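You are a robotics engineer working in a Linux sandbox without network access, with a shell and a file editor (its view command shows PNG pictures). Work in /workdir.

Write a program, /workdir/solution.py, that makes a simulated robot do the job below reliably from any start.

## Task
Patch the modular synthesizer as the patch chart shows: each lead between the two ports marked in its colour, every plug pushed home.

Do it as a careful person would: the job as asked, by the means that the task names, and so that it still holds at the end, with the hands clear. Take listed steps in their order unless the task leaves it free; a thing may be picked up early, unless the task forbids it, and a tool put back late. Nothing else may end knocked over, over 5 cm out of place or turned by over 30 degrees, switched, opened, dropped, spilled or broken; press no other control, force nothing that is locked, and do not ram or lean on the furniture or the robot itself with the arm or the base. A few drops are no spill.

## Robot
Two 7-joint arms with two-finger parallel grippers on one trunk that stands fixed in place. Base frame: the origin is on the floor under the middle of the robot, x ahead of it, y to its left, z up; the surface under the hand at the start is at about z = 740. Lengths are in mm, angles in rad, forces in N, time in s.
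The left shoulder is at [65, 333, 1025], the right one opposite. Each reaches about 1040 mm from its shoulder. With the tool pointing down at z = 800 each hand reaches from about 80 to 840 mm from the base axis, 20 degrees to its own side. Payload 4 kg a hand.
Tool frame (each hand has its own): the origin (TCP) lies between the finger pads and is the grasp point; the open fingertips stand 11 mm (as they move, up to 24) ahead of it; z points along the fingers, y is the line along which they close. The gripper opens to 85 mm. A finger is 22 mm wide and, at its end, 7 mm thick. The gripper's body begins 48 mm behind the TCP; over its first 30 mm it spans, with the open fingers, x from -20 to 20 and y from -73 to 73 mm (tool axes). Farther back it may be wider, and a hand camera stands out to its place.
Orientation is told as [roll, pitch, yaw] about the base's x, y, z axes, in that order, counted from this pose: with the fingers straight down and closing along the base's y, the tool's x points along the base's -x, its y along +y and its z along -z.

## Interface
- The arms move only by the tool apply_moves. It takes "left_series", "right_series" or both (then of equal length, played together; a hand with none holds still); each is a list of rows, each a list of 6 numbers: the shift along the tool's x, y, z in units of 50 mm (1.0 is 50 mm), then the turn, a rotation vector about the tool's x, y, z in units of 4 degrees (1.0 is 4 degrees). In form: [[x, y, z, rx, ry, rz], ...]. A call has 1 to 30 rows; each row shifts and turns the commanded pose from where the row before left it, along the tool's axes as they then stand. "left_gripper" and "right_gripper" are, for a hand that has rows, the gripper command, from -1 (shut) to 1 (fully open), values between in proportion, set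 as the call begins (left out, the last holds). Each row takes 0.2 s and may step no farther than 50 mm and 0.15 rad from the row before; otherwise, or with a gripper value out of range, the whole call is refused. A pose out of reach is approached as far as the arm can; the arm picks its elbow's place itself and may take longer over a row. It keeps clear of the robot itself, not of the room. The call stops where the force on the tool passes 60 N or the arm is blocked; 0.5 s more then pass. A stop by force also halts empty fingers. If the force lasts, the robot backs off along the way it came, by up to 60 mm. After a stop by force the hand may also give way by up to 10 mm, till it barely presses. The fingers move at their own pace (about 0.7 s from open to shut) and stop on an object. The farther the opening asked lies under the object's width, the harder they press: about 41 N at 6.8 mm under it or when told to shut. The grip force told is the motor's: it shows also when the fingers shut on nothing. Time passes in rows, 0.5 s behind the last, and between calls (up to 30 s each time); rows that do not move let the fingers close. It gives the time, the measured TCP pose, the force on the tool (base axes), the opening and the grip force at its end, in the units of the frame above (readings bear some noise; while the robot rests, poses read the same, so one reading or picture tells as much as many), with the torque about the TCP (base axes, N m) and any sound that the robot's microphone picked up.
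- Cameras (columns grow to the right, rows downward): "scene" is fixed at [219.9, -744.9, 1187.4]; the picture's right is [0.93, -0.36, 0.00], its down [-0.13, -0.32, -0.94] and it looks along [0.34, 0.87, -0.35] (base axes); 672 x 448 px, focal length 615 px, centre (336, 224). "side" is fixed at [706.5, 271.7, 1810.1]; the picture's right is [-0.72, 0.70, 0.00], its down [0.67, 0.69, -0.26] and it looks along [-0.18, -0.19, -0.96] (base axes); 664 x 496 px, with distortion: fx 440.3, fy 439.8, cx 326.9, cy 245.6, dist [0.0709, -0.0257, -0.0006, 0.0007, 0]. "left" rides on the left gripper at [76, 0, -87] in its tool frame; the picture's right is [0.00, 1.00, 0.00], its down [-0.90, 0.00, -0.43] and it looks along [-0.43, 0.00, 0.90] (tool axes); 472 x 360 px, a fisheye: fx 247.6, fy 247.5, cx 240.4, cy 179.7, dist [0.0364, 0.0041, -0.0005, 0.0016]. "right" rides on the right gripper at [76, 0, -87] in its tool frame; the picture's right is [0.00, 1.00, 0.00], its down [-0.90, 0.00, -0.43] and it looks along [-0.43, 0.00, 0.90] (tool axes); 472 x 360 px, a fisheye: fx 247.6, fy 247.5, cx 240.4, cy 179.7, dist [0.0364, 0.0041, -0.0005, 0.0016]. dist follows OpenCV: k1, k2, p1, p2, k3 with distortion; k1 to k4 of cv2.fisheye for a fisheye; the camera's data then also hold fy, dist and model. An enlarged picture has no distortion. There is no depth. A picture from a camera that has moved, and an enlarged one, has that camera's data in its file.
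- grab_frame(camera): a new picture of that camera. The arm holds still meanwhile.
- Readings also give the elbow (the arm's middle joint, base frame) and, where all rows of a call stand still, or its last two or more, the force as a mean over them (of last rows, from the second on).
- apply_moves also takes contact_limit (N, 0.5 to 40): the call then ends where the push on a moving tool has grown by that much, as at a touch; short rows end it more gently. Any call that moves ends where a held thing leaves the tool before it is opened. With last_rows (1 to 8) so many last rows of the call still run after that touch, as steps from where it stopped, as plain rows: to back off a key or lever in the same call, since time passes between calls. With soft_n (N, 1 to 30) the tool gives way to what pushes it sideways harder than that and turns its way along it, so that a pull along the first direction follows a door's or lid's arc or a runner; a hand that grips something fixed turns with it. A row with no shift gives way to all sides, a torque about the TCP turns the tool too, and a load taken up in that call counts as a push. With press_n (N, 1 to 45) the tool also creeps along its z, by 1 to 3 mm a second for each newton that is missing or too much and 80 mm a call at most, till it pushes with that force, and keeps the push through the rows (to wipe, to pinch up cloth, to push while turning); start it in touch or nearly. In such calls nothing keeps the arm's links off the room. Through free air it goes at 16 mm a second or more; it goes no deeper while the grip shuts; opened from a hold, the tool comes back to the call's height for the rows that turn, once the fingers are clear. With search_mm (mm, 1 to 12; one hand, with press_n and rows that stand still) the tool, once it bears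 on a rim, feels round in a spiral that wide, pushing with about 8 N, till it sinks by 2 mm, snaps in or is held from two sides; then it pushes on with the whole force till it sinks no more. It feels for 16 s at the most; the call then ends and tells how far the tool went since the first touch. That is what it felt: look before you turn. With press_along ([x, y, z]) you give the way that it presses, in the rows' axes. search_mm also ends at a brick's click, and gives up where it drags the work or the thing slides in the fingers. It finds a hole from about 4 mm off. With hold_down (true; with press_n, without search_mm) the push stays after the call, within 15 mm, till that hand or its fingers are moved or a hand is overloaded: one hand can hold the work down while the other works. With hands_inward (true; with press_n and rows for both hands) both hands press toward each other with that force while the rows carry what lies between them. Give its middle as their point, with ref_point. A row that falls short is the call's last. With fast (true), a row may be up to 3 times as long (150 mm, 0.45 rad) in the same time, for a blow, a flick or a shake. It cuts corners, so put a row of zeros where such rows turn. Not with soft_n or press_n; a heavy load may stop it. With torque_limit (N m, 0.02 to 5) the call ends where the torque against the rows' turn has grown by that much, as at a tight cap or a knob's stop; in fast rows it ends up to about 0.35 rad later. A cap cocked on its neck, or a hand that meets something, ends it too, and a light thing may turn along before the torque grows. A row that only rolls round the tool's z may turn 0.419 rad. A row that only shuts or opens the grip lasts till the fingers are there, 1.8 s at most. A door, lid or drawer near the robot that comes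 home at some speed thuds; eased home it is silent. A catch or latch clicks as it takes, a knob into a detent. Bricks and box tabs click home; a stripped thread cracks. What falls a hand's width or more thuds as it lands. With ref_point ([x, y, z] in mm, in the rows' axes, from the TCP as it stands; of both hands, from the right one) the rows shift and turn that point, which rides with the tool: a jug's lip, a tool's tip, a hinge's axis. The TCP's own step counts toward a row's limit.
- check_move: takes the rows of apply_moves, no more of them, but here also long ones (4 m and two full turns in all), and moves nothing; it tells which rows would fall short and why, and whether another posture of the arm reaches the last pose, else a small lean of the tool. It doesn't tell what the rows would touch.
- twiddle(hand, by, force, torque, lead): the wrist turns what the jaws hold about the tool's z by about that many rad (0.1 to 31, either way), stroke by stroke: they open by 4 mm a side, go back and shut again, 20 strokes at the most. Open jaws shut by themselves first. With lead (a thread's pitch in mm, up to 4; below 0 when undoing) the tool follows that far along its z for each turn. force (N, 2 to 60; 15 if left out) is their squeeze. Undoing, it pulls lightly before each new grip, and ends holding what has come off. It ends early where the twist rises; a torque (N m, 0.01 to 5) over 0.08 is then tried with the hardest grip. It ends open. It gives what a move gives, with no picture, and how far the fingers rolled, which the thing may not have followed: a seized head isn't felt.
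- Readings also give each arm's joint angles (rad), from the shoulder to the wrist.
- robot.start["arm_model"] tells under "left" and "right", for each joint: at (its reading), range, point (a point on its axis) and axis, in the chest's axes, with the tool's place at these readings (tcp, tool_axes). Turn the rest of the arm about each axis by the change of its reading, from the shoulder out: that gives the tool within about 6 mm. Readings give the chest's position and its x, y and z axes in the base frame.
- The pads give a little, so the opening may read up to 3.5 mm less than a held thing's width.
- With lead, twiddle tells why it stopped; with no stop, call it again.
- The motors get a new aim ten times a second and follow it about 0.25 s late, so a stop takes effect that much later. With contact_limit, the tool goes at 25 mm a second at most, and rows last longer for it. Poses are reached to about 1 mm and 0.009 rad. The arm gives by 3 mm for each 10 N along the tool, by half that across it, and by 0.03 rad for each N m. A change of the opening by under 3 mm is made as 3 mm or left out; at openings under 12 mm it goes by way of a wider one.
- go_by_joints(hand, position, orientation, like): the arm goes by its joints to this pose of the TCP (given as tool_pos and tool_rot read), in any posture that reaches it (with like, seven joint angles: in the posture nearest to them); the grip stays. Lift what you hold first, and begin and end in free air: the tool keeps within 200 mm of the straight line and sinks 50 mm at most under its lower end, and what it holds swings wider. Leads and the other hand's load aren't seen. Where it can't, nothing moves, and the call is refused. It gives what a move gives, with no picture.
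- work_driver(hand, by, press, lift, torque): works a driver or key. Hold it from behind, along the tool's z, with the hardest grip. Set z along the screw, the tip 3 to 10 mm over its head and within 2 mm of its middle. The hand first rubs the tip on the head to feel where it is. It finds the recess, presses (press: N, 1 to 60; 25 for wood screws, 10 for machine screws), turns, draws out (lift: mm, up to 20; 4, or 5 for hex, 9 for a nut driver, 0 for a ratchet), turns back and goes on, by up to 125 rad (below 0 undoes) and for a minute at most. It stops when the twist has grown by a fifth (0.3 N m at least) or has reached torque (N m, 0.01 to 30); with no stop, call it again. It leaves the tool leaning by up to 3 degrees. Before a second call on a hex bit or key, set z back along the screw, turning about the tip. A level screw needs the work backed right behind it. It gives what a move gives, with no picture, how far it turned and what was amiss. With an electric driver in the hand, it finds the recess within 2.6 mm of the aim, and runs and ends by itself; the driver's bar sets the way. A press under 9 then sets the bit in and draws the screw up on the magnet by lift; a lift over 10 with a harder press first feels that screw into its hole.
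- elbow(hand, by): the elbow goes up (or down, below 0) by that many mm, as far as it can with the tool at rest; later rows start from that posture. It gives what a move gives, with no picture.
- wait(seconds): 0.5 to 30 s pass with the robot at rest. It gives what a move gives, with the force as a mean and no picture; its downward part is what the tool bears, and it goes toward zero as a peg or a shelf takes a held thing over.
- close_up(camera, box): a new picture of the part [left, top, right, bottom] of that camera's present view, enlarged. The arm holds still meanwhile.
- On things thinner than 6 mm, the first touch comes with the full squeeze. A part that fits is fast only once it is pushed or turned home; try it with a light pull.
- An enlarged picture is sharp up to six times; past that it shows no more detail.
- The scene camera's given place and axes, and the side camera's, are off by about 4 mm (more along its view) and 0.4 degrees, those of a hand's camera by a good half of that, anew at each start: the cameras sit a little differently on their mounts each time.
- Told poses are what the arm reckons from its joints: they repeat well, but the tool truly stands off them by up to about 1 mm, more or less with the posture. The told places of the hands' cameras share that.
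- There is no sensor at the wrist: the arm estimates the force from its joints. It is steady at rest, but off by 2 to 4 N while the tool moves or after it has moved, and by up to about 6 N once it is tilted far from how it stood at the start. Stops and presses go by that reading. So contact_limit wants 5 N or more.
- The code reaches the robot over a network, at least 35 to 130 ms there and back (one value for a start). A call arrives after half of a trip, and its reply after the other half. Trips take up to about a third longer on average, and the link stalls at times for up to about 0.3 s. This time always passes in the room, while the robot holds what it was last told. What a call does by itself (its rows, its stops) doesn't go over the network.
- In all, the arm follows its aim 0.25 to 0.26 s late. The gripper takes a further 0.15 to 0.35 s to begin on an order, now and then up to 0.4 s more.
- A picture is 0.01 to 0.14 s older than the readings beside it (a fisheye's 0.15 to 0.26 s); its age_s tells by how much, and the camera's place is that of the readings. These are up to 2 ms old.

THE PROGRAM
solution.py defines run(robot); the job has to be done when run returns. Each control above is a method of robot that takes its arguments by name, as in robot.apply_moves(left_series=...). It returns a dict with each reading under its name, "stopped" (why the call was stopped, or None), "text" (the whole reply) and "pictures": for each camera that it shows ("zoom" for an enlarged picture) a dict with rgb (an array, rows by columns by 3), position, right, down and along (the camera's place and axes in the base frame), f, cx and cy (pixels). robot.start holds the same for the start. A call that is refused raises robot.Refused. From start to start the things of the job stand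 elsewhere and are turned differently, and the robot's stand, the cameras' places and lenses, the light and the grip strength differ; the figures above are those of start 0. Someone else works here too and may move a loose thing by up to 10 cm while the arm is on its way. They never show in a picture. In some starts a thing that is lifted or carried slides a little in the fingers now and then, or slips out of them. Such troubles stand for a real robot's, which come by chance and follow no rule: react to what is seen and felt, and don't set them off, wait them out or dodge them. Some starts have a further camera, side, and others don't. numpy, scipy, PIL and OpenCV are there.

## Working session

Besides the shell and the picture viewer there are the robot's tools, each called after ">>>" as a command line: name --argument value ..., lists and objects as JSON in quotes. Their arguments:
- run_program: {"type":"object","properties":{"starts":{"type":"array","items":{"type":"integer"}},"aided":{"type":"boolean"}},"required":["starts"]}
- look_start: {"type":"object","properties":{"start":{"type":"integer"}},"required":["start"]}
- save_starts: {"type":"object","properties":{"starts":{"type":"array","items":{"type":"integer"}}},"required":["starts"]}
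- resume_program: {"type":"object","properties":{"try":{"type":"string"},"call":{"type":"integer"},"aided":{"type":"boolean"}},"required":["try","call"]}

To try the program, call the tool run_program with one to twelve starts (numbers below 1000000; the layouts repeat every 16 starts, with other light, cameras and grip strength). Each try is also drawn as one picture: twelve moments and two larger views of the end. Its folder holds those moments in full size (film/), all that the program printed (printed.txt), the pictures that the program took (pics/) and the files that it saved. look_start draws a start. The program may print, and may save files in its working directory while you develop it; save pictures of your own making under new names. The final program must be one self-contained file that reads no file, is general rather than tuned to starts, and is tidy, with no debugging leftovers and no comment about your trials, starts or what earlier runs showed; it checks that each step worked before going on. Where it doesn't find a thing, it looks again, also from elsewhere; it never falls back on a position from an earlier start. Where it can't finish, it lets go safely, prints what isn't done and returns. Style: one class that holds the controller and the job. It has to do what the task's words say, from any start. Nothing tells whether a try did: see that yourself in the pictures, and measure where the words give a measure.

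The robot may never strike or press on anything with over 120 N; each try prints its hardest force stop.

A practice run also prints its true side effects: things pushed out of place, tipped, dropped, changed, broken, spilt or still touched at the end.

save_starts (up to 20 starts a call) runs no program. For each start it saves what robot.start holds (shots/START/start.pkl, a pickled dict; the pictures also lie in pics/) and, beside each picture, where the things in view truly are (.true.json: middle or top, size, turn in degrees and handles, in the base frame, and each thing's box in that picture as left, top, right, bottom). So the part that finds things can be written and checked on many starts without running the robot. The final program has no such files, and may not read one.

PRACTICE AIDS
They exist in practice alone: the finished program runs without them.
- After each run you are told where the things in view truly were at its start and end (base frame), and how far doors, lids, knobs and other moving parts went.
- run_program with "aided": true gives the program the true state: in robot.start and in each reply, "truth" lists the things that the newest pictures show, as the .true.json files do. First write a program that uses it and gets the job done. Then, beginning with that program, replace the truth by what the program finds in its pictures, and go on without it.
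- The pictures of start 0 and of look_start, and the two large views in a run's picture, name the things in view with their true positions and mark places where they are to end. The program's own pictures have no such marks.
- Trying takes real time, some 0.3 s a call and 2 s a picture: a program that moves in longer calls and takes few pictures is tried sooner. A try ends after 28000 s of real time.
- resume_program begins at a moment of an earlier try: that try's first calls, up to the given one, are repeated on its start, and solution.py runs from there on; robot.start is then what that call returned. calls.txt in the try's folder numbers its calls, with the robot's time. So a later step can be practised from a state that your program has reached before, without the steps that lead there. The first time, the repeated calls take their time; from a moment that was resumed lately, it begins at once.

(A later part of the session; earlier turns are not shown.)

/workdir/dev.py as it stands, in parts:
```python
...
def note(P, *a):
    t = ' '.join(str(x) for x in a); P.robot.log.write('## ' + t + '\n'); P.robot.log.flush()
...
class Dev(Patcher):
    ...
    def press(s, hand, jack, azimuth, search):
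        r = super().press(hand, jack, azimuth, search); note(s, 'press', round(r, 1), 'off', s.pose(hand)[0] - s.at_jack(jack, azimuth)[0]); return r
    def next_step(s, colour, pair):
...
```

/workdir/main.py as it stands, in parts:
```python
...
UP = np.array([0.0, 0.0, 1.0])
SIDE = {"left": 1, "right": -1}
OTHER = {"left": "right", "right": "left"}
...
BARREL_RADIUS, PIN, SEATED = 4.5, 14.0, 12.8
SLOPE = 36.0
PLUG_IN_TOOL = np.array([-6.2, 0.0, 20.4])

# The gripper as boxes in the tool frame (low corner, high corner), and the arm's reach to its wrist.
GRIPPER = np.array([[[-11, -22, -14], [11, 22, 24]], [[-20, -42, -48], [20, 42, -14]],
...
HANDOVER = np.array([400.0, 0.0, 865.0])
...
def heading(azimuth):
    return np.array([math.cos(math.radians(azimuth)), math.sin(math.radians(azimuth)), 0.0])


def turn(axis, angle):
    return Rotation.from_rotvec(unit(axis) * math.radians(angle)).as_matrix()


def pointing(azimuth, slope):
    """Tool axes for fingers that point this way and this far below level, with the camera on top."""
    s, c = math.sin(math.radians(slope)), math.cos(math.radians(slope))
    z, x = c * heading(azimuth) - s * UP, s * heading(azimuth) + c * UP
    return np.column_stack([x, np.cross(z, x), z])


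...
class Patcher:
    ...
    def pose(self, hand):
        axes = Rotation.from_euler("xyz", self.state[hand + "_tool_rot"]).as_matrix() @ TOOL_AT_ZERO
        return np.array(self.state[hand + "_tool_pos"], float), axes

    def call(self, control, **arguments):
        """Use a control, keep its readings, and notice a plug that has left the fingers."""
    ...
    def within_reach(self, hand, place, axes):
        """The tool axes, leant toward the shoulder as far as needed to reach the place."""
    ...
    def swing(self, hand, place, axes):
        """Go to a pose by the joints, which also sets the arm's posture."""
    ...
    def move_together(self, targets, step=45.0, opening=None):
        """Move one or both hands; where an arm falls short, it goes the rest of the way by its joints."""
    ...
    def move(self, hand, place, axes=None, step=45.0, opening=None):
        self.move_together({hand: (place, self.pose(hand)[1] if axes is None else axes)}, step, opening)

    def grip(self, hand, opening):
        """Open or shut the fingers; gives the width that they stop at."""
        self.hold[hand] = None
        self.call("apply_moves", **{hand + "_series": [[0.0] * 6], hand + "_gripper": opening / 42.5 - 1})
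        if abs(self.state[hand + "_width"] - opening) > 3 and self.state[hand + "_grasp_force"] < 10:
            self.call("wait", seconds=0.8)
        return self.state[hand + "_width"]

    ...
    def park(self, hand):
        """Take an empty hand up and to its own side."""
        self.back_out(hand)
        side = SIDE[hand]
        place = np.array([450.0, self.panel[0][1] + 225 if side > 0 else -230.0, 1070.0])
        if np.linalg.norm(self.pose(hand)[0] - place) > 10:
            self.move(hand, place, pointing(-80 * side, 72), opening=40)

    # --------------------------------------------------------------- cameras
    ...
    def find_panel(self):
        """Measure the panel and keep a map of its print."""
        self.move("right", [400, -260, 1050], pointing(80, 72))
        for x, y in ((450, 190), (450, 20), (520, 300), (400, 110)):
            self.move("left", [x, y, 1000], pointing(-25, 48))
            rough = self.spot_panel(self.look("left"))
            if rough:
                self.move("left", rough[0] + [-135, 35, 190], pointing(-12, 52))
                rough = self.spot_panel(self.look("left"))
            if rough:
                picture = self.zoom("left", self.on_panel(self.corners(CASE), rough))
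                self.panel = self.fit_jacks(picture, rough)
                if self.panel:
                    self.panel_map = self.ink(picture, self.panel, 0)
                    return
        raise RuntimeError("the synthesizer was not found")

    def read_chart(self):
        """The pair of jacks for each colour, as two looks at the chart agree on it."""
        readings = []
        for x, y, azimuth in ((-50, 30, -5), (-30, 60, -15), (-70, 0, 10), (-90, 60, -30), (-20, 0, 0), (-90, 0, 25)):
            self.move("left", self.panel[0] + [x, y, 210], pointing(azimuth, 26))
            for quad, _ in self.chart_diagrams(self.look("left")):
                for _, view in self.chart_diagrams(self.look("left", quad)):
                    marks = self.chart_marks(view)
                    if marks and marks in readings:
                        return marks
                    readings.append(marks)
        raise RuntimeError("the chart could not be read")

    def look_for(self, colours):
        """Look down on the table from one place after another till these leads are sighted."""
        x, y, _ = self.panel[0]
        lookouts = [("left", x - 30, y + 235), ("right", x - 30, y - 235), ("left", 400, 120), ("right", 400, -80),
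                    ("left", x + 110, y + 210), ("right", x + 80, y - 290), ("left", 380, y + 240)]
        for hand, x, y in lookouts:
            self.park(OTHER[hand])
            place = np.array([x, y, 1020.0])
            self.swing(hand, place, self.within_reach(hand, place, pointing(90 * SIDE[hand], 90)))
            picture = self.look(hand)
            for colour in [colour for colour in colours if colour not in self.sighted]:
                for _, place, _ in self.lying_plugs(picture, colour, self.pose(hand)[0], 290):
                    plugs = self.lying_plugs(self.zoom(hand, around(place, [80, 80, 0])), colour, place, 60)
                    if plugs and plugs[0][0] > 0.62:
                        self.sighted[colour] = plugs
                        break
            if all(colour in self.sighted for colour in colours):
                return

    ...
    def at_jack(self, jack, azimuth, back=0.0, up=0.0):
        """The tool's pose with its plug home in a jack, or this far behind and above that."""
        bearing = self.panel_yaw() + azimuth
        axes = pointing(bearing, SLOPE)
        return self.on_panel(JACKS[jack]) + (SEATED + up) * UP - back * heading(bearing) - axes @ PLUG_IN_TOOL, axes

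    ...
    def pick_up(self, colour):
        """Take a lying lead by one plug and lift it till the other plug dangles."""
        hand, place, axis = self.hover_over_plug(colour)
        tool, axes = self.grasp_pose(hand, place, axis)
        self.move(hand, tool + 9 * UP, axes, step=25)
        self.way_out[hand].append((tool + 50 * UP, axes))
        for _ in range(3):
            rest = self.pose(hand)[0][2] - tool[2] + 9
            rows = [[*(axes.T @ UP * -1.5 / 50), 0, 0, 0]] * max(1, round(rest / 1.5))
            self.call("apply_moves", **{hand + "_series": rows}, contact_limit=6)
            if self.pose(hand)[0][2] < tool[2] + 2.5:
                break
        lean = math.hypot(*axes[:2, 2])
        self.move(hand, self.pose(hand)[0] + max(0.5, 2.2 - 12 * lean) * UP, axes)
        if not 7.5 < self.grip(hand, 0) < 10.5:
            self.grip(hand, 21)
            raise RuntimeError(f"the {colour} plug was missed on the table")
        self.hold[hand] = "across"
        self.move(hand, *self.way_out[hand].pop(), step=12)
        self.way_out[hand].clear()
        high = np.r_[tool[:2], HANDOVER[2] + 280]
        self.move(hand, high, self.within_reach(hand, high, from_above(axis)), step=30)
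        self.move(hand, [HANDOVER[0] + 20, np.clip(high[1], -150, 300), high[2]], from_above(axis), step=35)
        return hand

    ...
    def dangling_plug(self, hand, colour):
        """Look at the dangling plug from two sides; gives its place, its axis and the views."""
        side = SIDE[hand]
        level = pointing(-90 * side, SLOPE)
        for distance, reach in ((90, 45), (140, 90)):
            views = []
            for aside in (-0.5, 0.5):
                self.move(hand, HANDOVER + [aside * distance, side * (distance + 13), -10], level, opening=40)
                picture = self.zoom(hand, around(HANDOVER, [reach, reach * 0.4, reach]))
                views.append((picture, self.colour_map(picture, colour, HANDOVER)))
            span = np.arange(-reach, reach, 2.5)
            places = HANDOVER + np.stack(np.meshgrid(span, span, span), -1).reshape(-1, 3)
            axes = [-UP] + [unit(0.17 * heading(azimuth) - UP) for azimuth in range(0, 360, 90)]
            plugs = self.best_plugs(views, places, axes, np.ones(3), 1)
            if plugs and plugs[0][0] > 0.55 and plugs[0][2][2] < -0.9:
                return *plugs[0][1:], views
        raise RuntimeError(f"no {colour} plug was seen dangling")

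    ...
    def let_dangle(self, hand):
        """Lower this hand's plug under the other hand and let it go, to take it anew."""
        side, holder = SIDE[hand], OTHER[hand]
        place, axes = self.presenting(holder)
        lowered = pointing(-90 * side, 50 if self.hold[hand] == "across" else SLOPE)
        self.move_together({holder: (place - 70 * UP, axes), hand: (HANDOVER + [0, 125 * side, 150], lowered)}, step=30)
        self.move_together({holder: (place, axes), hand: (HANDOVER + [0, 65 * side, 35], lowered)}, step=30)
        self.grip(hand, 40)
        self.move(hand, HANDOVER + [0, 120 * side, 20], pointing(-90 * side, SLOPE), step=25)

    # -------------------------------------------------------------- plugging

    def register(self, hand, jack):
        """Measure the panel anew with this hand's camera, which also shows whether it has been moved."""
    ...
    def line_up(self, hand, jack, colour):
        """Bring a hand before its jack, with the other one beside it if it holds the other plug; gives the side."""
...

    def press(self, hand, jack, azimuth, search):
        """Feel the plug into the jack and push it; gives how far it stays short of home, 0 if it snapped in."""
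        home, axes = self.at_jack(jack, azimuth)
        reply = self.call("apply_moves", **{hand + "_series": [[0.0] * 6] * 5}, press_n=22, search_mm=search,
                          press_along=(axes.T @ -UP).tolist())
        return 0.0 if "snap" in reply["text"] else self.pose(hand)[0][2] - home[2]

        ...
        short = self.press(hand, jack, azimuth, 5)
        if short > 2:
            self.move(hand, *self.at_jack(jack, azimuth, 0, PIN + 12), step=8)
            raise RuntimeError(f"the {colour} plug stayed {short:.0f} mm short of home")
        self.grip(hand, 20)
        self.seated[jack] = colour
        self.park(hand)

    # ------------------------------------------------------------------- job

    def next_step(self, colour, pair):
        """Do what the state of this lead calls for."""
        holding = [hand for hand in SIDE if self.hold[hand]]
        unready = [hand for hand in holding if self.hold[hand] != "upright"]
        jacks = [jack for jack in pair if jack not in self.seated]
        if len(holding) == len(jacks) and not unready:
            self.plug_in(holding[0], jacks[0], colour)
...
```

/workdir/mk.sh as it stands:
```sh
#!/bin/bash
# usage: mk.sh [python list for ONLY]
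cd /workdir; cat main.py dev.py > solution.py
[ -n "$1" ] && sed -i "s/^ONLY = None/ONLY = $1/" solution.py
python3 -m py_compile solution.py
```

```bash
cd /workdir && python3 - <<'EOF'
s=open('main.py').read()
def rep(a,b,n=1):
    global s
    assert s.count(a)>=1,a
    s=s.replace(a,b)
rep('''        if np.linalg.norm(self.pose(hand)[0] - place) > 10:
            self.move(hand, place, pointing(-80 * side, 72), opening=40)
''','''        axes = pointing(-80 * side, 72)
        if self.pose(hand)[1][:, 1] @ axes[:, 1] < -0.3:
            self.swing(hand, place, axes)
        elif np.linalg.norm(self.pose(hand)[0] - place) > 10:
            self.move(hand, place, axes, opening=40)
''')
rep('''            self.move("left", [x, y, 1000], pointing(-25, 48))
''','''            self.move("left", [x, y, 1000], pointing(-35, 50))
''')
rep('((450, 190), (450, 20), (520, 300), (400, 110))','((480, 210), (480, 40), (540, 320), (420, 130))')
rep('rough[0] + [-135, 35, 190], pointing(-12, 52))','rough[0] + [-105, 65, 195], pointing(-30, 56))')
rep('''((-50, 30, -5), (-30, 60, -15), (-70, 0, 10), (-90, 60, -30), (-20, 0, 0), (-90, 0, 25)):
            self.move("left", self.panel[0] + [x, y, 210], pointing(azimuth, 26))''','''((-40, 130, -28), (-20, 100, -24), (-60, 160, -40), (-30, 40, -10), (-30, -20, 10)):
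            self.move("left", self.panel[0] + [x, y, 220], pointing(azimuth, 28))''')
rep('''        lookouts = [("left", x - 30, y + 235), ("right", x - 30, y - 235), ("left", 400, 120), ("right", 400, -80),
                    ("left", x + 110, y + 210), ("right", x + 80, y - 290), ("left", 380, y + 240)]
        for hand, x, y in lookouts:
            self.park(OTHER[hand])
            place = np.array([x, y, 1020.0])
            self.swing(hand, place, self.within_reach(hand, place, pointing(90 * SIDE[hand], 90)))
''','''        lookouts = [("left", x - 20, y + 255, -90), ("right", x - 20, y - 265, 90), ("left", 400, 130, -90),
                    ("right", 400, -120, 90), ("left", x + 80, y + 240, 90), ("right", x + 60, y - 280, -90),
                    ("left", 420, y + 240, 90), ("right", 400, 0, -90)]
        for hand, x, y, azimuth in lookouts:
            self.park(OTHER[hand])
            place = np.array([x, y, 1020.0])
            self.swing(hand, place, self.within_reach(hand, place, pointing(azimuth, 90)))
''')
rep('''        for _ in range(3):
            rest = self.pose(hand)[0][2] - tool[2] + 9
            rows = [[*(axes.T @ UP * -1.5 / 50), 0, 0, 0]] * max(1, round(rest / 1.5))
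            self.call("apply_moves", **{hand + "_series": rows}, contact_limit=6)
            if self.pose(hand)[0][2] < tool[2] + 2.5:
                break
''','''        for _ in range(4):
            before = self.pose(hand)[0][2]
            rows = [[*(axes.T @ UP * -1.5 / 50), 0, 0, 0]] * 12
            self.call("apply_moves", **{hand + "_series": rows}, contact_limit=6)
            if self.pose(hand)[0][2] > before - 1:
                break
''')
rep('''side * (distance + 13), -10], level''','''side * (distance + 13), 5], level''')
rep('''        lowered = pointing(-90 * side, 50 if self.hold[hand] == "across" else SLOPE)
        self.move_together({holder: (place - 70 * UP, axes), hand: (HANDOVER + [0, 125 * side, 150], lowered)}, step=30)
        self.move_together({holder: (place, axes), hand: (HANDOVER + [0, 65 * side, 35], lowered)}, step=30)
        self.grip(hand, 40)
        self.move(hand, HANDOVER + [0, 120 * side, 20], pointing(-90 * side, SLOPE), step=25)
''','''        self.move_together({holder: (place - 70 * UP, axes),
                            hand: (HANDOVER + [0, 125 * side, 150], pointing(-90 * side, 50))}, step=30)
        self.move_together({holder: (place, axes),
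                            hand: (HANDOVER + [0, 28 * side, 16], pointing(-90 * side, 28))}, step=30)
        self.grip(hand, 40)
        self.move(hand, HANDOVER + [0, 105 * side, 25], pointing(-90 * side, SLOPE), step=25)
        self.call("wait", seconds=1.5)
''')
a=s.index('    def press(self'); b=s.index('    # ------------------------------------------------------------------- job')
s=s[:a]+'''    def press(self, hand, jack, azimuth, force):
        """Feel the plug into the jack and push it; gives how far it stays short of home, 0 if it snapped in."""
        home, axes = self.at_jack(jack, azimuth)
        reply = self.call("apply_moves", **{hand + "_series": [[0.0] * 6] * 5}, press_n=force, search_mm=5,
                          press_along=(axes.T @ -UP).tolist())
        return 0.0 if "snap" in reply["text"] else max(0.1, self.pose(hand)[0][2] - home[2])

    def set_square(self, hand, pin, axes):
        """Put the held plug's pin at a place, leant a little against the way that the wrist gives under a push."""
        axes = turn(np.cross(UP, axes[:, 2]), 1.5) @ axes
        self.move(hand, pin - axes @ PIN_IN_TOOL, axes, step=15)

    def seat(self, hand, jack, azimuth):
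        """Push the held plug home; if it binds, set it square again, and then also take a new grip on it."""
        place, axes = self.at_jack(jack, azimuth, 0, PIN + 8)
        self.set_square(hand, place + axes @ PIN_IN_TOOL, axes)
        for force, regrip in ((30, False), (38, True), (40, None)):
            short = self.press(hand, jack, azimuth, force)
            if not 0 < short < PIN - 3 or regrip is None:
                return short < 1.5
            if regrip:
                self.grip(hand, 16)
            place, now = self.pose(hand)
            self.set_square(hand, place + now @ PIN_IN_TOOL, axes)
            if regrip and self.grip(hand, 0) > 7.5:
                self.hold[hand] = "upright"

    @staticmethod
    def gathered(hand):
        """The pose of a hand between the handover place and the panel."""
        return HANDOVER + [50, 75 * SIDE[hand], 90], pointing(-55 * SIDE[hand], SLOPE)

    def plug_in(self, hand, jack, colour):
        """Push the plug that a hand holds upright home in a jack, let go and take the hand away."""
        leading = bool(self.hold[OTHER[hand]])
        if leading and self.pose(hand)[1][:, 2] @ heading(-90 * SIDE[hand]) > 0.7:
            self.move_together({each: self.gathered(each) for each in SIDE}, step=30)
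        azimuth = self.line_up(hand, jack, colour)
        self.way_out[hand] = [self.at_jack(jack, azimuth, 70, 75), self.at_jack(jack, azimuth, 25, 30)]
        if not self.seat(hand, jack, azimuth):
            self.way_out[hand].append(self.at_jack(jack, azimuth, 0, PIN + 10))
            raise RuntimeError(f"the {colour} plug did not go home")
        self.grip(hand, 20)
        self.seated[jack] = colour
        if not leading:
            self.way_out[hand].insert(0, self.gathered(hand))
        self.park(hand)

'''+s[b:]
rep('''PLUG_IN_TOOL = np.array([-6.2, 0.0, 20.4])
''','''PLUG_IN_TOOL = np.array([-6.2, 0.0, 20.4])
PIN_IN_TOOL = PLUG_IN_TOOL + 20 * np.array([-math.cos(math.radians(SLOPE)), 0.0, math.sin(math.radians(SLOPE))])
''')
open('main.py','w').write(s)
d=open('dev.py').read()
d=d.replace("note(s, 'press', round(r, 1), 'off', s.pose(hand)[0] - s.at_jack(jack, azimuth)[0]); return r","note(s, 'press', search, round(r, 1), 'off', s.pose(hand)[0] - s.at_jack(jack, azimuth)[0], 'rot', np.degrees(Rotation.from_matrix(s.pose(hand)[1] @ s.at_jack(jack, azimuth)[1].T).as_rotvec())); return r")
open('dev.py','w').write(d)
EOF
python3 - <<'EOF'
import sys; sys.path.insert(0,'/workdir')
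from main import *
a=pointing(0,36); b=turn(np.cross(UP,a[:,2]),1.5)@a; print(np.degrees(np.arcsin(-b[2,2])))
EOF
./mk.sh
```

```text
37.5
```

>>> run_program --starts '[0,9,6,11]' --aided true

```text
start 0: the program ran to its end; ended at 873 s after 421 calls; force stops 0; side effects: none; picture: runs/022_start0/film.png
truly, at the start (base frame, mm): red lead middle [454.0, 420.0, 742.0]; red plug middle [481.0, 329.0, 744.0], turned 65.0 degrees; red plug middle [516.0, 348.0, 744.0], turned 172.0 degrees; yellow lead middle [516.0, -204.0, 742.0]; yellow plug middle [447.0, -138.0, 744.0], turned -171.0 degrees; yellow plug middle [480.0, -116.0, 744.0], turned 61.0 degrees; blue lead middle [588.0, 416.0, 742.0]; blue plug middle [570.0, 322.0, 744.0], turned 38.0 degrees; blue plug middle [610.0, 323.0, 744.0], turned 145.0 degrees; green lead middle [624.0, -214.0, 742.0]; green plug middle [604.0, -120.0, 744.0], turned 155.0 degrees; green plug middle [644.0, -120.0, 744.0], turned 27.0 degrees; orange lead middle [664.0, 402.0, 742.0]; orange plug middle [644.0, 309.0, 744.0], turned 43.0 degrees; orange plug middle [684.0, 309.0, 744.0], turned 136.0 degrees; purple lead middle [750.0, -247.0, 742.0]
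truly, at the end (base frame, mm): red lead middle [660.0, 184.0, 873.0]; red plug middle [627.0, 212.0, 801.0], turned -169.0 degrees; red plug middle [619.0, 164.0, 801.0], turned 160.0 degrees; yellow lead middle [620.0, 168.0, 887.0]; yellow plug middle [594.0, 217.0, 801.0], turned -39.0 degrees; yellow plug middle [612.0, 117.0, 801.0], turned 31.0 degrees; blue lead middle [618.0, 120.0, 883.0]; blue plug middle [605.0, 69.0, 801.0], turned -162.0 degrees; blue plug middle [587.0, 169.0, 801.0], turned 136.0 degrees; green lead middle [603.0, 71.0, 879.0]; green plug middle [565.0, 27.0, 801.0], turned -41.0 degrees; green plug middle [580.0, 122.0, 801.0], turned 1.0 degrees; orange lead middle [602.0, 65.0, 872.0]; orange plug middle [540.0, 79.0, 801.0], turned -171.0 degrees; orange plug middle [598.0, 22.0, 801.0], turned -176.0 degrees; purple lead middle [605.0, 23.0, 831.0]
orange lead: a move was stopped: stopped in row 6 (left hand): the arm was blocked (upper arm on something outside); the commanded pose is now the measured one
green lead: a move was stopped: stopped in row 2 (left hand): the arm was blocked (upper arm on something outside); the commanded pose is now the measured one
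seated 14 sim 872.6 real 1564

start 9: the program ran to its end; ended at 803 s after 413 calls; force stops 0; side effects: none; picture: runs/022_start9/film.png
truly, at the start (base frame, mm): red lead middle [543.0, 526.0, 742.0]; red plug middle [539.0, 430.0, 744.0], turned 46.0 degrees; red plug middle [579.0, 437.0, 744.0], turned 154.0 degrees; yellow lead middle [605.0, -53.0, 745.0]; yellow plug middle [543.0, 18.0, 744.0], turned 34.0 degrees; yellow plug middle [578.0, 37.0, 744.0], turned 32.0 degrees; blue lead middle [491.0, 377.0, 742.0]; blue plug middle [514.0, 284.0, 744.0], turned 62.0 degrees; blue plug middle [550.0, 302.0, 744.0], turned 170.0 degrees; green lead middle [636.0, -157.0, 742.0]; green plug middle [654.0, -64.0, 744.0], turned 121.0 degrees; green plug middle [691.0, -80.0, 744.0], turned -2.0 degrees; orange lead middle [698.0, 501.0, 742.0]; orange plug middle [688.0, 406.0, 744.0], turned 27.0 degrees; orange plug middle [728.0, 411.0, 744.0], turned 162.0 degrees; purple lead middle [797.0, -117.0, 742.0]
truly, at the end (base frame, mm): red lead middle [746.0, 290.0, 880.0]; red plug middle [718.0, 257.0, 801.0], turned -145.0 degrees; red plug middle [717.0, 305.0, 801.0], turned 130.0 degrees; yellow lead middle [732.0, 264.0, 875.0]; yellow plug middle [719.0, 209.0, 801.0], turned -23.0 degrees; yellow plug middle [684.0, 304.0, 801.0], turned -5.0 degrees; blue lead middle [729.0, 216.0, 880.0]; blue plug middle [720.0, 161.0, 800.0], turned -148.0 degrees; blue plug middle [685.0, 256.0, 801.0], turned 146.0 degrees; green lead middle [716.0, 162.0, 879.0]; green plug middle [688.0, 112.0, 801.0], turned -16.0 degrees; green plug middle [686.0, 208.0, 801.0], turned 1.0 degrees; orange lead middle [718.0, 160.0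, 869.0]; orange plug middle [654.0, 159.0, 801.0], turned -154.0 degrees; orange plug middle [721.0, 113.0, 801.0], turned -162.0 degrees; purple lead middle [735.0, 125.0, 832.0]
seated 14 sim 802.8 real 1489

start 6: the program ran to its end; ended at 617 s after 300 calls; force stops 0; side effects: ms red lead is still touched; picture: runs/022_start6/film.png
truly, at the start (base frame, mm): red lead middle [518.0, 298.0, 742.0]; red plug middle [501.0, 204.0, 744.0], turned 38.0 degrees; red plug middle [541.0, 205.0, 744.0], turned 146.0 degrees; yellow lead middle [555.0, -198.0, 742.0]; yellow plug middle [561.0, -102.0, 744.0], turned 142.0 degrees; yellow plug middle [600.0, -113.0, 744.0], turned 16.0 degrees; blue lead middle [646.0, 425.0, 742.0]; blue plug middle [614.0, 334.0, 744.0], turned 29.0 degrees; blue plug middle [654.0, 329.0, 744.0], turned 137.0 degrees; green lead middle [527.0, -108.0, 742.0]; green plug middle [520.0, -12.0, 744.0], turned 154.0 degrees; green plug middle [560.0, -17.0, 744.0], turned 27.0 degrees; orange lead middle [755.0, 304.0, 742.0]; orange plug middle [776.0, 226.0, 744.0], turned 25.0 degrees; orange plug middle [816.0, 229.0, 744.0], turned 159.0 degrees; purple lead middle [814.0, -223.0, 742.0]
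truly, at the end (base frame, mm): red lead middle [723.0, 203.0, 809.0]; red plug middle [681.0, 224.0, 801.0], turned -150.0 degrees; red plug middle [682.0, 176.0, 801.0], turned 168.0 degrees; yellow lead middle [679.0, 179.0, 888.0]; yellow plug middle [648.0, 224.0, 801.0], turned -31.0 degrees; yellow plug middle [683.0, 128.0, 801.0], turned 55.0 degrees; blue lead middle [684.0, 131.0, 886.0]; blue plug middle [684.0, 80.0, 801.0], turned -150.0 degrees; blue plug middle [649.0, 176.0, 801.0], turned 143.0 degrees; green lead middle [511.0, -102.0, 742.0]; green plug middle [525.0, -11.0, 745.0], turned -8.0 degrees; green plug middle [540.0, -14.0, 745.0], turned 16.0 degrees; orange lead middle [755.0, 304.0, 742.0]; orange plug middle [776.0, 226.0, 744.0], turned 25.0 degrees; orange plug middle [816.0, 229.0, 744.0], turned 159.0 degrees; purple lead middle [687.0, 33.0, 874.0]
orange lead: the orange plug was missed on the table
orange lead: the orange plug was missed on the table
orange lead: the orange plug was missed on the table
orange lead: the orange plug was missed on the table
seated 8 sim 616.5 real 1180

start 11: the program ran to its end; ended at 875 s after 414 calls; force stops 0; side effects: none; picture: runs/022_start11/film.png
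truly, at the start (base frame, mm): red lead middle [414.0, 377.0, 742.0]; red plug middle [399.0, 283.0, 744.0], turned 39.0 degrees; red plug middle [439.0, 284.0, 744.0], turned 146.0 degrees; yellow lead middle [551.0, -215.0, 742.0]; yellow plug middle [515.0, -126.0, 744.0], turned 165.0 degrees; yellow plug middle [554.0, -119.0, 744.0], turned 36.0 degrees; blue lead middle [578.0, 427.0, 742.0]; blue plug middle [554.0, 335.0, 744.0], turned 34.0 degrees; blue plug middle [593.0, 333.0, 744.0], turned 141.0 degrees; green lead middle [634.0, -214.0, 742.0]; green plug middle [605.0, -123.0, 744.0], turned 161.0 degrees; green plug middle [645.0, -119.0, 744.0], turned 32.0 degrees; orange lead middle [660.0, 439.0, 742.0]; orange plug middle [631.0, 348.0, 744.0], turned 23.0 degrees; orange plug middle [671.0, 346.0, 744.0], turned 158.0 degrees; purple lead middle [744.0, -196.0, 742.0]
truly, at the end (base frame, mm): red lead middle [637.0, 201.0, 873.0]; red plug middle [598.0, 221.0, 801.0], turned -145.0 degrees; red plug middle [603.0, 173.0, 801.0], turned 174.0 degrees; yellow lead middle [611.0, 180.0, 882.0]; yellow plug middle [566.0, 218.0, 801.0], turned -13.0 degrees; yellow plug middle [608.0, 125.0, 801.0], turned 53.0 degrees; blue lead middle [617.0, 133.0, 881.0]; blue plug middle [570.0, 170.0, 801.0], turned -138.0 degrees; blue plug middle [613.0, 78.0, 801.0], turned 177.0 degrees; green lead middle [613.0, 78.0, 876.0]; green plug middle [585.0, 27.0, 801.0], turned -15.0 degrees; green plug middle [575.0, 122.0, 801.0], turned 6.0 degrees; orange lead middle [612.0, 70.0, 871.0]; orange plug middle [547.0, 71.0, 801.0], turned -164.0 degrees; orange plug middle [617.0, 30.0, 801.0], turned -165.0 degrees; purple lead middle [620.0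, 28.0, 832.0]
purple lead: a move was stopped: stopped in row 7 (left hand): the arm was blocked (upper arm on something outside); the commanded pose is now the measured one
black lead: a move was stopped: stopped in row 1 (left hand): the arm was blocked (upper arm on something outside); the commanded pose is now the measured one
seated 14 sim 875.0 real 1551
```

View /workdir/runs/022_start0/film.png

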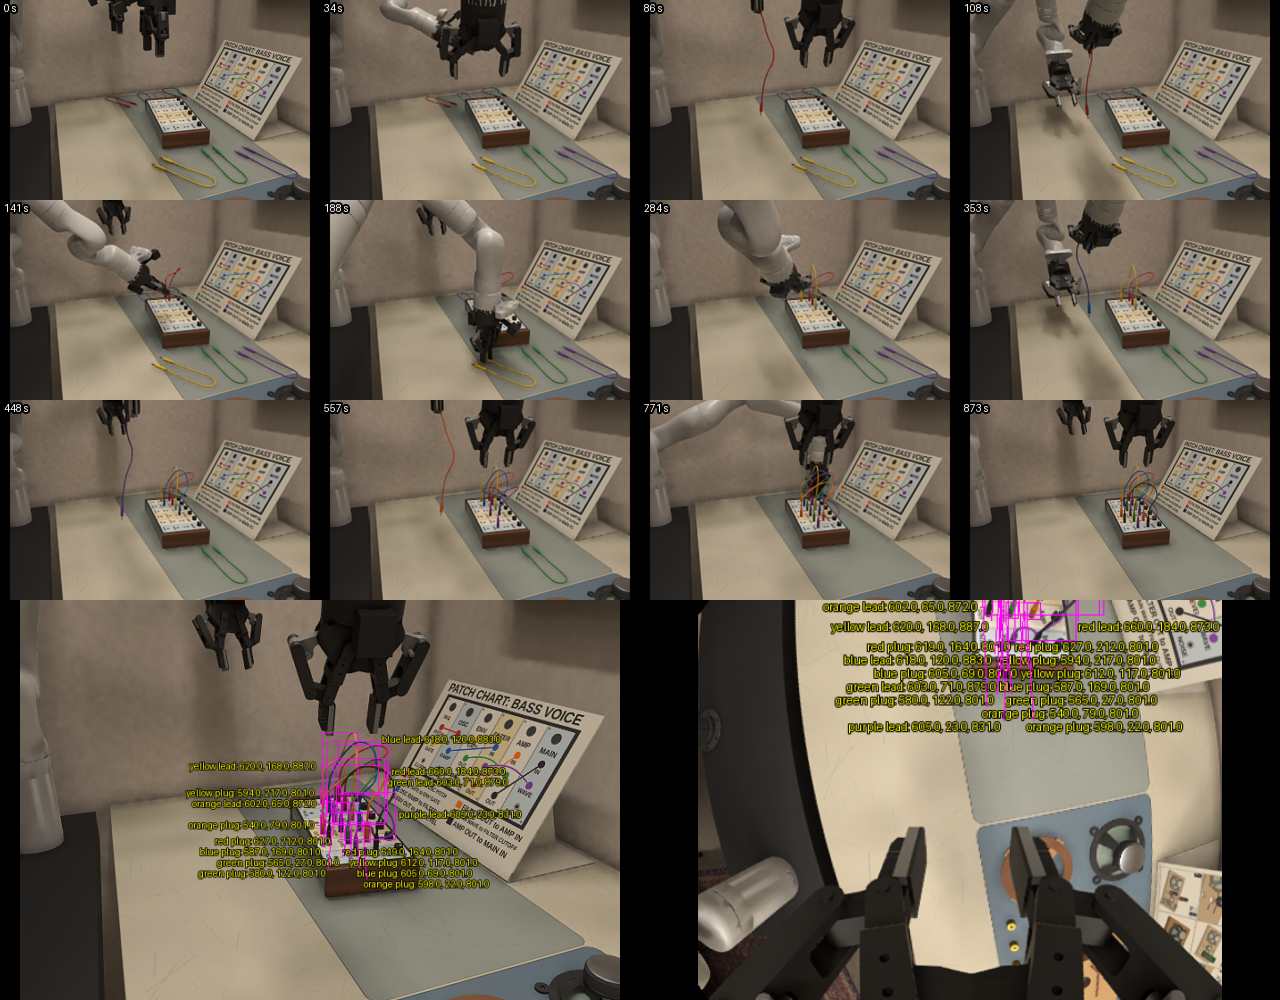

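```bash
cd /workdir; for s in 0 11; do grep -B4 -A3 "blocked" runs/022_start$s/log.txt | grep -v TROUBLE | cut -c1-250; echo; done
```

```text
## press 30 0.0 off [-1.4  2.8  1.9] rot [-2.  -1.2 -1.3]
292 t606 apply |l n1 [525.9  82.2 822.5] w19.6 F[ 3. -3.  0.] q[ 1.   0.9  0.6  2.4  0.1 -1.  -0.6] el[ 242.   50. 1281.] MARGIN j4 0.09 
293 t608 apply |l n6 [503.1  87.3 873.7] w19.6 F[ 2. -3.  1.] q[ 1.1  0.7  0.6  2.5  0.  -0.8 -0.5] el[ 184.   91. 1348.] MARGIN j4 0.05 
294 t611 apply |l n10 [461.5 101.8 987.2] w19.6 F[ 3. -3.  0.] q[ 1.6  0.2  1.1  2.5 -0.2 -0.4 -0.1] el[  64.  234. 1435.] MARGIN j4 0.04 
295 t613 apply |l n13 [ 459.9  169.6 1011.5] w39.6 F[ 2. -2. -0.] q[ 1.7 -0.3  1.3  2.3  0.8  0.2 -0.3] el[  88.  439. 1430.] the left upper arm leant on something, up to 31 N / stops so far: 1 / stopped in row 6 (left hand): the arm was blocked (upp
296 t614 wait the left upper arm leant on something, up to 8 N / stops so far: 1
## STEP orange {'left': None, 'right': 'upright'}
297 t616 apply |r n5 [522.5 -19.  896.8] w8.9 F[ 0.  1. -3.] q[ 1.1  0.6  0.5  2.3 -0.  -0.6 -0.3] el[ 181. -124. 1371.] the left upper arm leant on something, up to 8 N / stops so far: 1
298 close_up {'camera': 'right', 'box': [77, 115, 319, 280]}
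--
304 t628 apply |r n5 [523.9 -15.4 894.6] w19.6 F[ 0.  2. -2.] q[ 1.   0.6  0.4  2.3 -0.  -0.6 -0.3] el[ 189. -128. 1371.] the left upper arm leant on something, up to 8 N / stops so far: 1
305 t630 apply |r n7 [449.6 -74.6 954.9] w19.6 F[-0.  1. -1.] q[ 0.2  0.3  0.1  2.4  1.1 -0.7 -0.5] el[ 186. -304. 1425.] MARGIN j4 0.10 the left upper arm leant on something, up to 9 N / stops so far: 1
306 t633 apply |r n8 [ 449.9 -231.  1070. ] w40.3 F[-0.  1. -2.] q[ 0.3  0.2  0.4  1.7  2.8 -1.3 -1.6] el[ 128. -312. 1440.] the left upper arm leant on something, up to 9 N / stops so far: 1
## STEP green {'left': None, 'right': None}
307 t635 apply |l n9 [ 460.2  165.1 1009.7] w39.6 F[ 2. -4. -1.] q[ 1.8 -0.2  1.3  2.3  0.7  0.2 -0.3] el[  89.  424. 1434.] the left upper arm leant on something, up to 82 N / hardest press of base, trunk or arm so far: 82 N / stops so far: 2 / stop
## STEP green {'left': None, 'right': None}
308 t641 go_by |l n0 [ 555.4  353.7 1020.1] w39.6 F[0. 1. 0.] q[ 0.4  0.5  0.8  1.3  2.8 -1.4 -1.2] el[ 266.  245. 1382.] hardest press of base, trunk or arm so far: 82 N / stops so far: 2
309 grab_frame {'camera': 'left'}

## press 30 0.0 off [ 0.3  0.5 -0.9] rot [ 0.  -1.3  0.3]
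236 t500 apply |l n1 [566.7  75.3 818.4] w19.7 F[1. 0. 0.] q[ 1.2  0.9  0.6  2.2 -0.4 -0.6 -0.4] el[ 196.   23. 1279.] hardest press of base, trunk or arm so far: 43 N
237 t501 apply |l n3 [542.1  76.4 849. ] w19.7 F[ 1. -0.  1.] q[ 1.2  0.8  0.6  2.3 -0.4 -0.6 -0.4] el[ 167.   44. 1314.] hardest press of base, trunk or arm so far: 43 N
238 t503 apply |l n5 [496.2  79.7 893.9] w19.7 F[ 1. -2.  2.] q[ 1.4  0.7  0.8  2.4 -0.6 -0.5 -0.3] el[ 100.   71. 1354.] hardest press of base, trunk or arm so far: 43 N
239 t507 apply |l n15 [475.8 189.9 975.4] w40.3 F[-1. -1.  1.] q[-0.9  0.3 -1.3  2.3  0.9  0.2 -0.4] el[ 128.  436. 1426.] the left upper arm leant on something, up to 22 N / hardest press of base, trunk or arm so far: 43 N / stops so far: 1 / stoppe
240 t508 wait the left upper arm leant on something, up to 10 N / hardest press of base, trunk or arm so far: 43 N / stops so far: 1
## STEP purple {'left': None, 'right': 'upright'}
241 t510 apply |r n3 [509.9 -44.7 895. ] w8.7 F[-1. -1.  2.] q[ 1.4  0.7  0.9  2.4  0.1 -0.6 -0.7] el[ 105.  -53. 1339.] the left upper arm leant on something, up to 21 N / hardest press of base, trunk or arm so far: 43 N / stops so far: 1
242 close_up {'camera': 'right', 'box': [74, 123, 275, 239]}
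--
391 t822 apply |l n6 [394.4  17.3 883.8] w39.7 F[-1. -2. -1.] q[ 0.6  0.7  0.5  2.3  1.5 -1.3 -0.3] el[ 296.  191. 1344.] hardest press of base, trunk or arm so far: 43 N / stops so far: 1
392 t824 apply |l n1 [394.4  17.4 883.8] w8.7 F[-1. -2. -1.] q[ 0.6  0.7  0.5  2.3  1.5 -1.3 -0.3] el[ 296.  191. 1344.] hardest press of base, trunk or arm so far: 43 N / stops so far: 1
## STEP black {'left': 'upright', 'right': 'upright'}
393 t826 apply |l n7 [450.4  74.8 954.9] w8.7 F[ 1. -1. -1.] q[ 0.7  0.3  0.7  2.4  1.2 -0.9 -0.6] el[ 175.  238. 1419.] MARGIN j4 0.09 |r n7 [450.2 -75.2 954.9] w8.7 F[-1. -0.  3.] q[ 0.4  0.3  0.3  2.4  1.1 -0.8 -0.5] el[ 181. -283. 1425.] MARGIN j
394 t831 apply |l n12 [447.8  68.4 961.1] w8.7 F[-1. -2. -2.] q[-0.5  0.5 -1.   2.4  0.6 -0.4  0.1] el[ 217.  429. 1402.] MARGIN j4 0.13 |r n12 [450.3 -75.7 955.1] w8.7 F[-0. -0.  3.] q[ 0.4  0.3  0.3  2.4  1.1 -0.8 -0.5] el[ 180. -283. 1425.] MARGIN
395 t833 wait hardest press of base, trunk or arm so far: 86 N / stops so far: 2
## STEP black {'left': 'upright', 'right': 'upright'}
396 t836 apply |l n12 [469.4  15.5 893.6] w8.7 F[-1. -1. -0.] q[ 1.2  0.6  0.   2.1 -1.6 -0.8  0.5] el[ 166.  103. 1363.] |r n12 [ 535.5 -136.2  894.3] w8.7 F[-2. -1.  4.] q[ 0.4  0.6  0.3  2.4  0.8 -0.9 -0.4] el[ 275. -256. 1379.] MARGIN j4 0.15 har
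397 close_up {'camera': 'left', 'box': [80, 112, 314, 210]}
```

```bash
cd /workdir && for s in 0 9 6 11; do echo == $s; grep "## press\|## dangl\|## azim\|## regis" runs/022_start$s/log.txt | sed 's/## //; s/  */ /g' | awk '/^dangl/{printf "D %s | ", substr($0,index($0,"lean"))} /^regis/{printf "R %s%s%s %s ", $2,$3,$4,$5} /^azim/{printf "%s ", substr($0,9)} /^press/{print $0}' | cut -c1-260 | awk 'NR<=8||/press 3[1-9]|press 4/'; done
```

```text
== 0
D lean [-2.6 2.9] 0.89 err [-0.1 0.6 -1.5] tilt 4 | D lean [ 1.2 -6. ] 0.81 err [-3.2 -1.9 5.4] tilt 6 | R left(0,0) 7.9 -10 held err [-1.8 -3.4 4.9] tilt 1 press 30 0.0 off [-1.3 3.6 1.4] rot [-1.9 -2. -0.7]
R right(1,0) 7.7 10 held err [0. 0.8 0.2] tilt 2 press 30 0.0 off [-0.3 -0.2 -0.5] rot [ 0.2 -1.1 -0.1]
D lean [ 2.4 -2. ] 0.89 err [-4. -1.9 3.9] tilt 3 | D lean [-1.5 3.4] 0.89 err [ 0.1 0.9 -0.7] tilt 5 | R left(0,1) 7.8 -10 held err [-1.1 -2.7 3.7] tilt 1 press 30 0.0 off [-0.6 4.1 -0.1] rot [-1.4 -1.6 -0.1]
R right(2,0) 7.8 10 held err [ 0.2 0.7 -0.6] tilt 2 press 30 0.0 off [ 0.4 -0.4 -1.4] rot [ 0.5 -0.2 -0.3]
D lean [2.8 1.5] 0.89 err [-0.1 -0.8 0.1] tilt 4 | D lean [-1.9 -3.8] 0.87 err [-3.5 -2.4 4.4] tilt 5 | R left(1,1) 5.5 0 held err [-0.8 -1.2 1.1] tilt 1 press 30 0.0 off [-0.9 1.9 1. ] rot [-0.1 -1.3 0.7]
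R right(3,0) 6.5 10 held err [-1.9 -0.1 0.7] tilt 1 press 30 0.0 off [-1.3 -0.9 -1.5] rot [ 0.5 -2.4 0. ]
D lean [-3.2 -2.4] 0.87 no truth | D lean [2.8 4. ] 0.88 no truth | R left(3,1) 5.8 -10 held no truth press 30 0.0 off [-0.6 1.8 1. ] rot [-0.3 -1.1 0.1]
R right(5,1) 6.4 10 held no truth press 30 0.0 off [-0.7 -0.2 -0.1] rot [ 0.5 -0.5 -0.5]
== 9
D lean [2.4 2.1] 0.88 err [-0.1 -0.9 1.1] tilt 4 | D lean [-2.6 -5.6] 0.8 err [-0.2 -0.3 0.5] tilt 7 | R left(0,0) 0.6 -10 held err [0.5 0.1 0.2] tilt 1 press 30 0.0 off [-1.2 0.6 -0.1] rot [-0.2 -0.7 -0.4]
R right(1,0) 1.3 10 held err [-1. -0.4 1.3] tilt 1 press 30 0.0 off [-1.3 -0.9 -0.2] rot [ 0.1 -1.3 -0.4]
D lean [-2.6 2.3] 0.9 err [0.2 1. 0.4] tilt 3 | D lean [2.4 2. ] 0.89 err [-0.9 -0.7 0.5] tilt 3 | R left(0,1) 1.3 -10 held err [-1.3 -0.2 0.4] tilt 1 press 30 0.0 off [-2. 0.3 -0.4] rot [-0.3 -1.4 0.1]
R right(2,0) 1.8 10 held err [-1.2 -0.7 0.2] tilt 0 press 30 0.0 off [-0.4 -1.1 -0.1] rot [-0.3 -1.3 -0.6]
D lean [2.3 2.3] 0.89 err [-0.8 -0.2 0.3] tilt 4 | D lean [-1.8 -4.4] 0.86 err [ 0.5 -0.3 0.8] tilt 5 | R left(1,1) 1.7 0 held err [ 0.8 -0.2 -0. ] tilt 1 press 30 0.0 off [-0.8 0.1 -0.8] rot [-0.5 -0.6 0.4]
R right(3,0) 1.2 10 held err [-0.1 -0.2 0.2] tilt 2 press 30 0.0 off [ 0. -0.1 -1.3] rot [-0.1 -1. -0.4]
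D lean [-3.2 -2.2] 0.86 no truth | D lean [2.1 3.8] 0.88 no truth | R left(3,1) 0.8 -10 held no truth press 30 0.0 off [-0.6 0.4 -1.3] rot [-0.3 -0.9 0.3]
R right(5,1) 1.9 10 held no truth press 30 0.0 off [-0.4 -1.6 -1.2] rot [ 0.1 -0.1 -0.2]
== 6
D lean [-3.2 2.1] 0.88 err [-0. -0. 0.3] tilt 4 | D lean [ 1.7 -5.1] 0.81 err [ 1.8 1.4 -0.5] tilt 5 | R left(0,0) 2.1 -10 held err [0. 2. 0.1] tilt 1 press 30 0.0 off [-1.6 0.4 -2. ] rot [-1. -2.9 -0.1]
R right(1,0) 2.0 10 held err [-1.3 0.2 -1.6] tilt 1 press 30 0.0 off [-0.1 -0.9 -1.1] rot [ 0.7 -1.1 -0.4]
D lean [ 2.5 -1.5] 0.88 err [ 1.2 0. -1. ] tilt 3 | D lean [-1.4 3.3] 0.91 err [ 0.2 0.4 -0.9] tilt 5 | R left(0,1) 1.7 -10 held err [ 1.7 0.9 -0.8] tilt 2 press 30 0.0 off [ 1.1 0.1 -2.1] rot [-0.3 -1.5 0.2]
R right(2,0) 1.3 10 held err [-0.7 0.3 -1.3] tilt 4 press 30 0.0 off [-0.6 -0.8 -1.8] rot [ 0.2 -0.9 -0.4]
D lean [2.7 1.8] 0.88 err [0.6 0. 0.7] tilt 4 | D lean [-0.7 -4.9] 0.82 err [ 1.6 -0.1 -0.4] tilt 6 | R left(1,1) 2.1 0 held err [ 1.2 1.8 -1.8] tilt 2 press 30 0.0 off [-1.5 -0.9 -6.3] rot [ 0.2 -2.2 0.5]
R right(3,0) 1.9 10 held err [-1. 0.1 -0.5] tilt 1 press 30 0.0 off [-1.9 -1.3 -7.3] rot [ 0.8 -2.9 -0.3]
D lean [-2.7 -2.1] 0.85 no truth | D lean [2. 3.4] 0.88 no truth | R left(3,1) 1.6 -10 held no truth press 30 0.0 off [-0. 0.2 -1.5] rot [-0.8 -1.1 0. ]
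R right(5,1) 1.3 10 held no truth press 30 0.0 off [-0.2 -0.8 -6.9] rot [ 0.4 -2.4 -0.2]
== 11
D lean [-3. 1.9] 0.88 err [ 0.3 0.4 -0.6] tilt 4 | D lean [ 0.9 -4.4] 0.83 err [ 1.1 0.6 -0.2] tilt 5 | R left(0,0) 2.0 -10 held err [-1.4 0.2 -0.2] tilt 2 press 30 0.0 off [-0.9 1.6 -1.8] rot [-0.3 -2.1 0. ]
R right(1,0) 2.0 10 held err [-0.8 0.1 0.9] tilt 2 press 30 0.0 off [-0.4 -0.1 -0.4] rot [ 0.6 -0.9 -0.2]
D lean [ 2. -1.8] 0.87 err [ 0.6 0.4 -0.7] tilt 3 | D lean [-1.5 4.7] 0.89 err [ 0.2 0. -1. ] tilt 5 | R left(0,1) 2.2 0 held err [-1.2 -0.8 -0.8] tilt 1 press 30 0.0 off [-0.9 1.3 -2.7] rot [ 0.3 -2.5 0.6]
R right(2,0) 1.9 10 held err [-0.2 0.2 -1. ] tilt 2 press 30 0.0 off [-0.6 -0.3 -1.1] rot [ 0.4 -0.7 0. ]
D lean [-3.2 2.4] 0.87 err [ 0.4 -0.3 0.1] tilt 5 | D lean [ 2.1 -4.8] 0.81 err [0.6 0.8 0.9] tilt 6 | R left(1,1) 1.2 0 held err [-0.7 -0.6 0.8] tilt 1 press 30 0.0 off [-0.4 0.8 0.1] rot [-0. -1.3 0.8]
R right(3,0) 1.5 10 held err [-1. -0.5 0.2] tilt 2 press 30 0.0 off [-1. -0.6 -0.9] rot [ 0.6 -0. -0.7]
D lean [-6.8 -2.8] 0.84 no truth | D lean [4.6 2.4] 0.86 no truth | R left(3,1) 1.6 -10 held no truth press 30 0.0 off [ 0.3 0.5 -0.9] rot [ 0. -1.3 0.3]
R right(5,1) 0.9 10 held no truth press 30 0.0 off [ 0.6 -0.2 -0.6] rot [ 0.8 -0.9 -0.1]
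```

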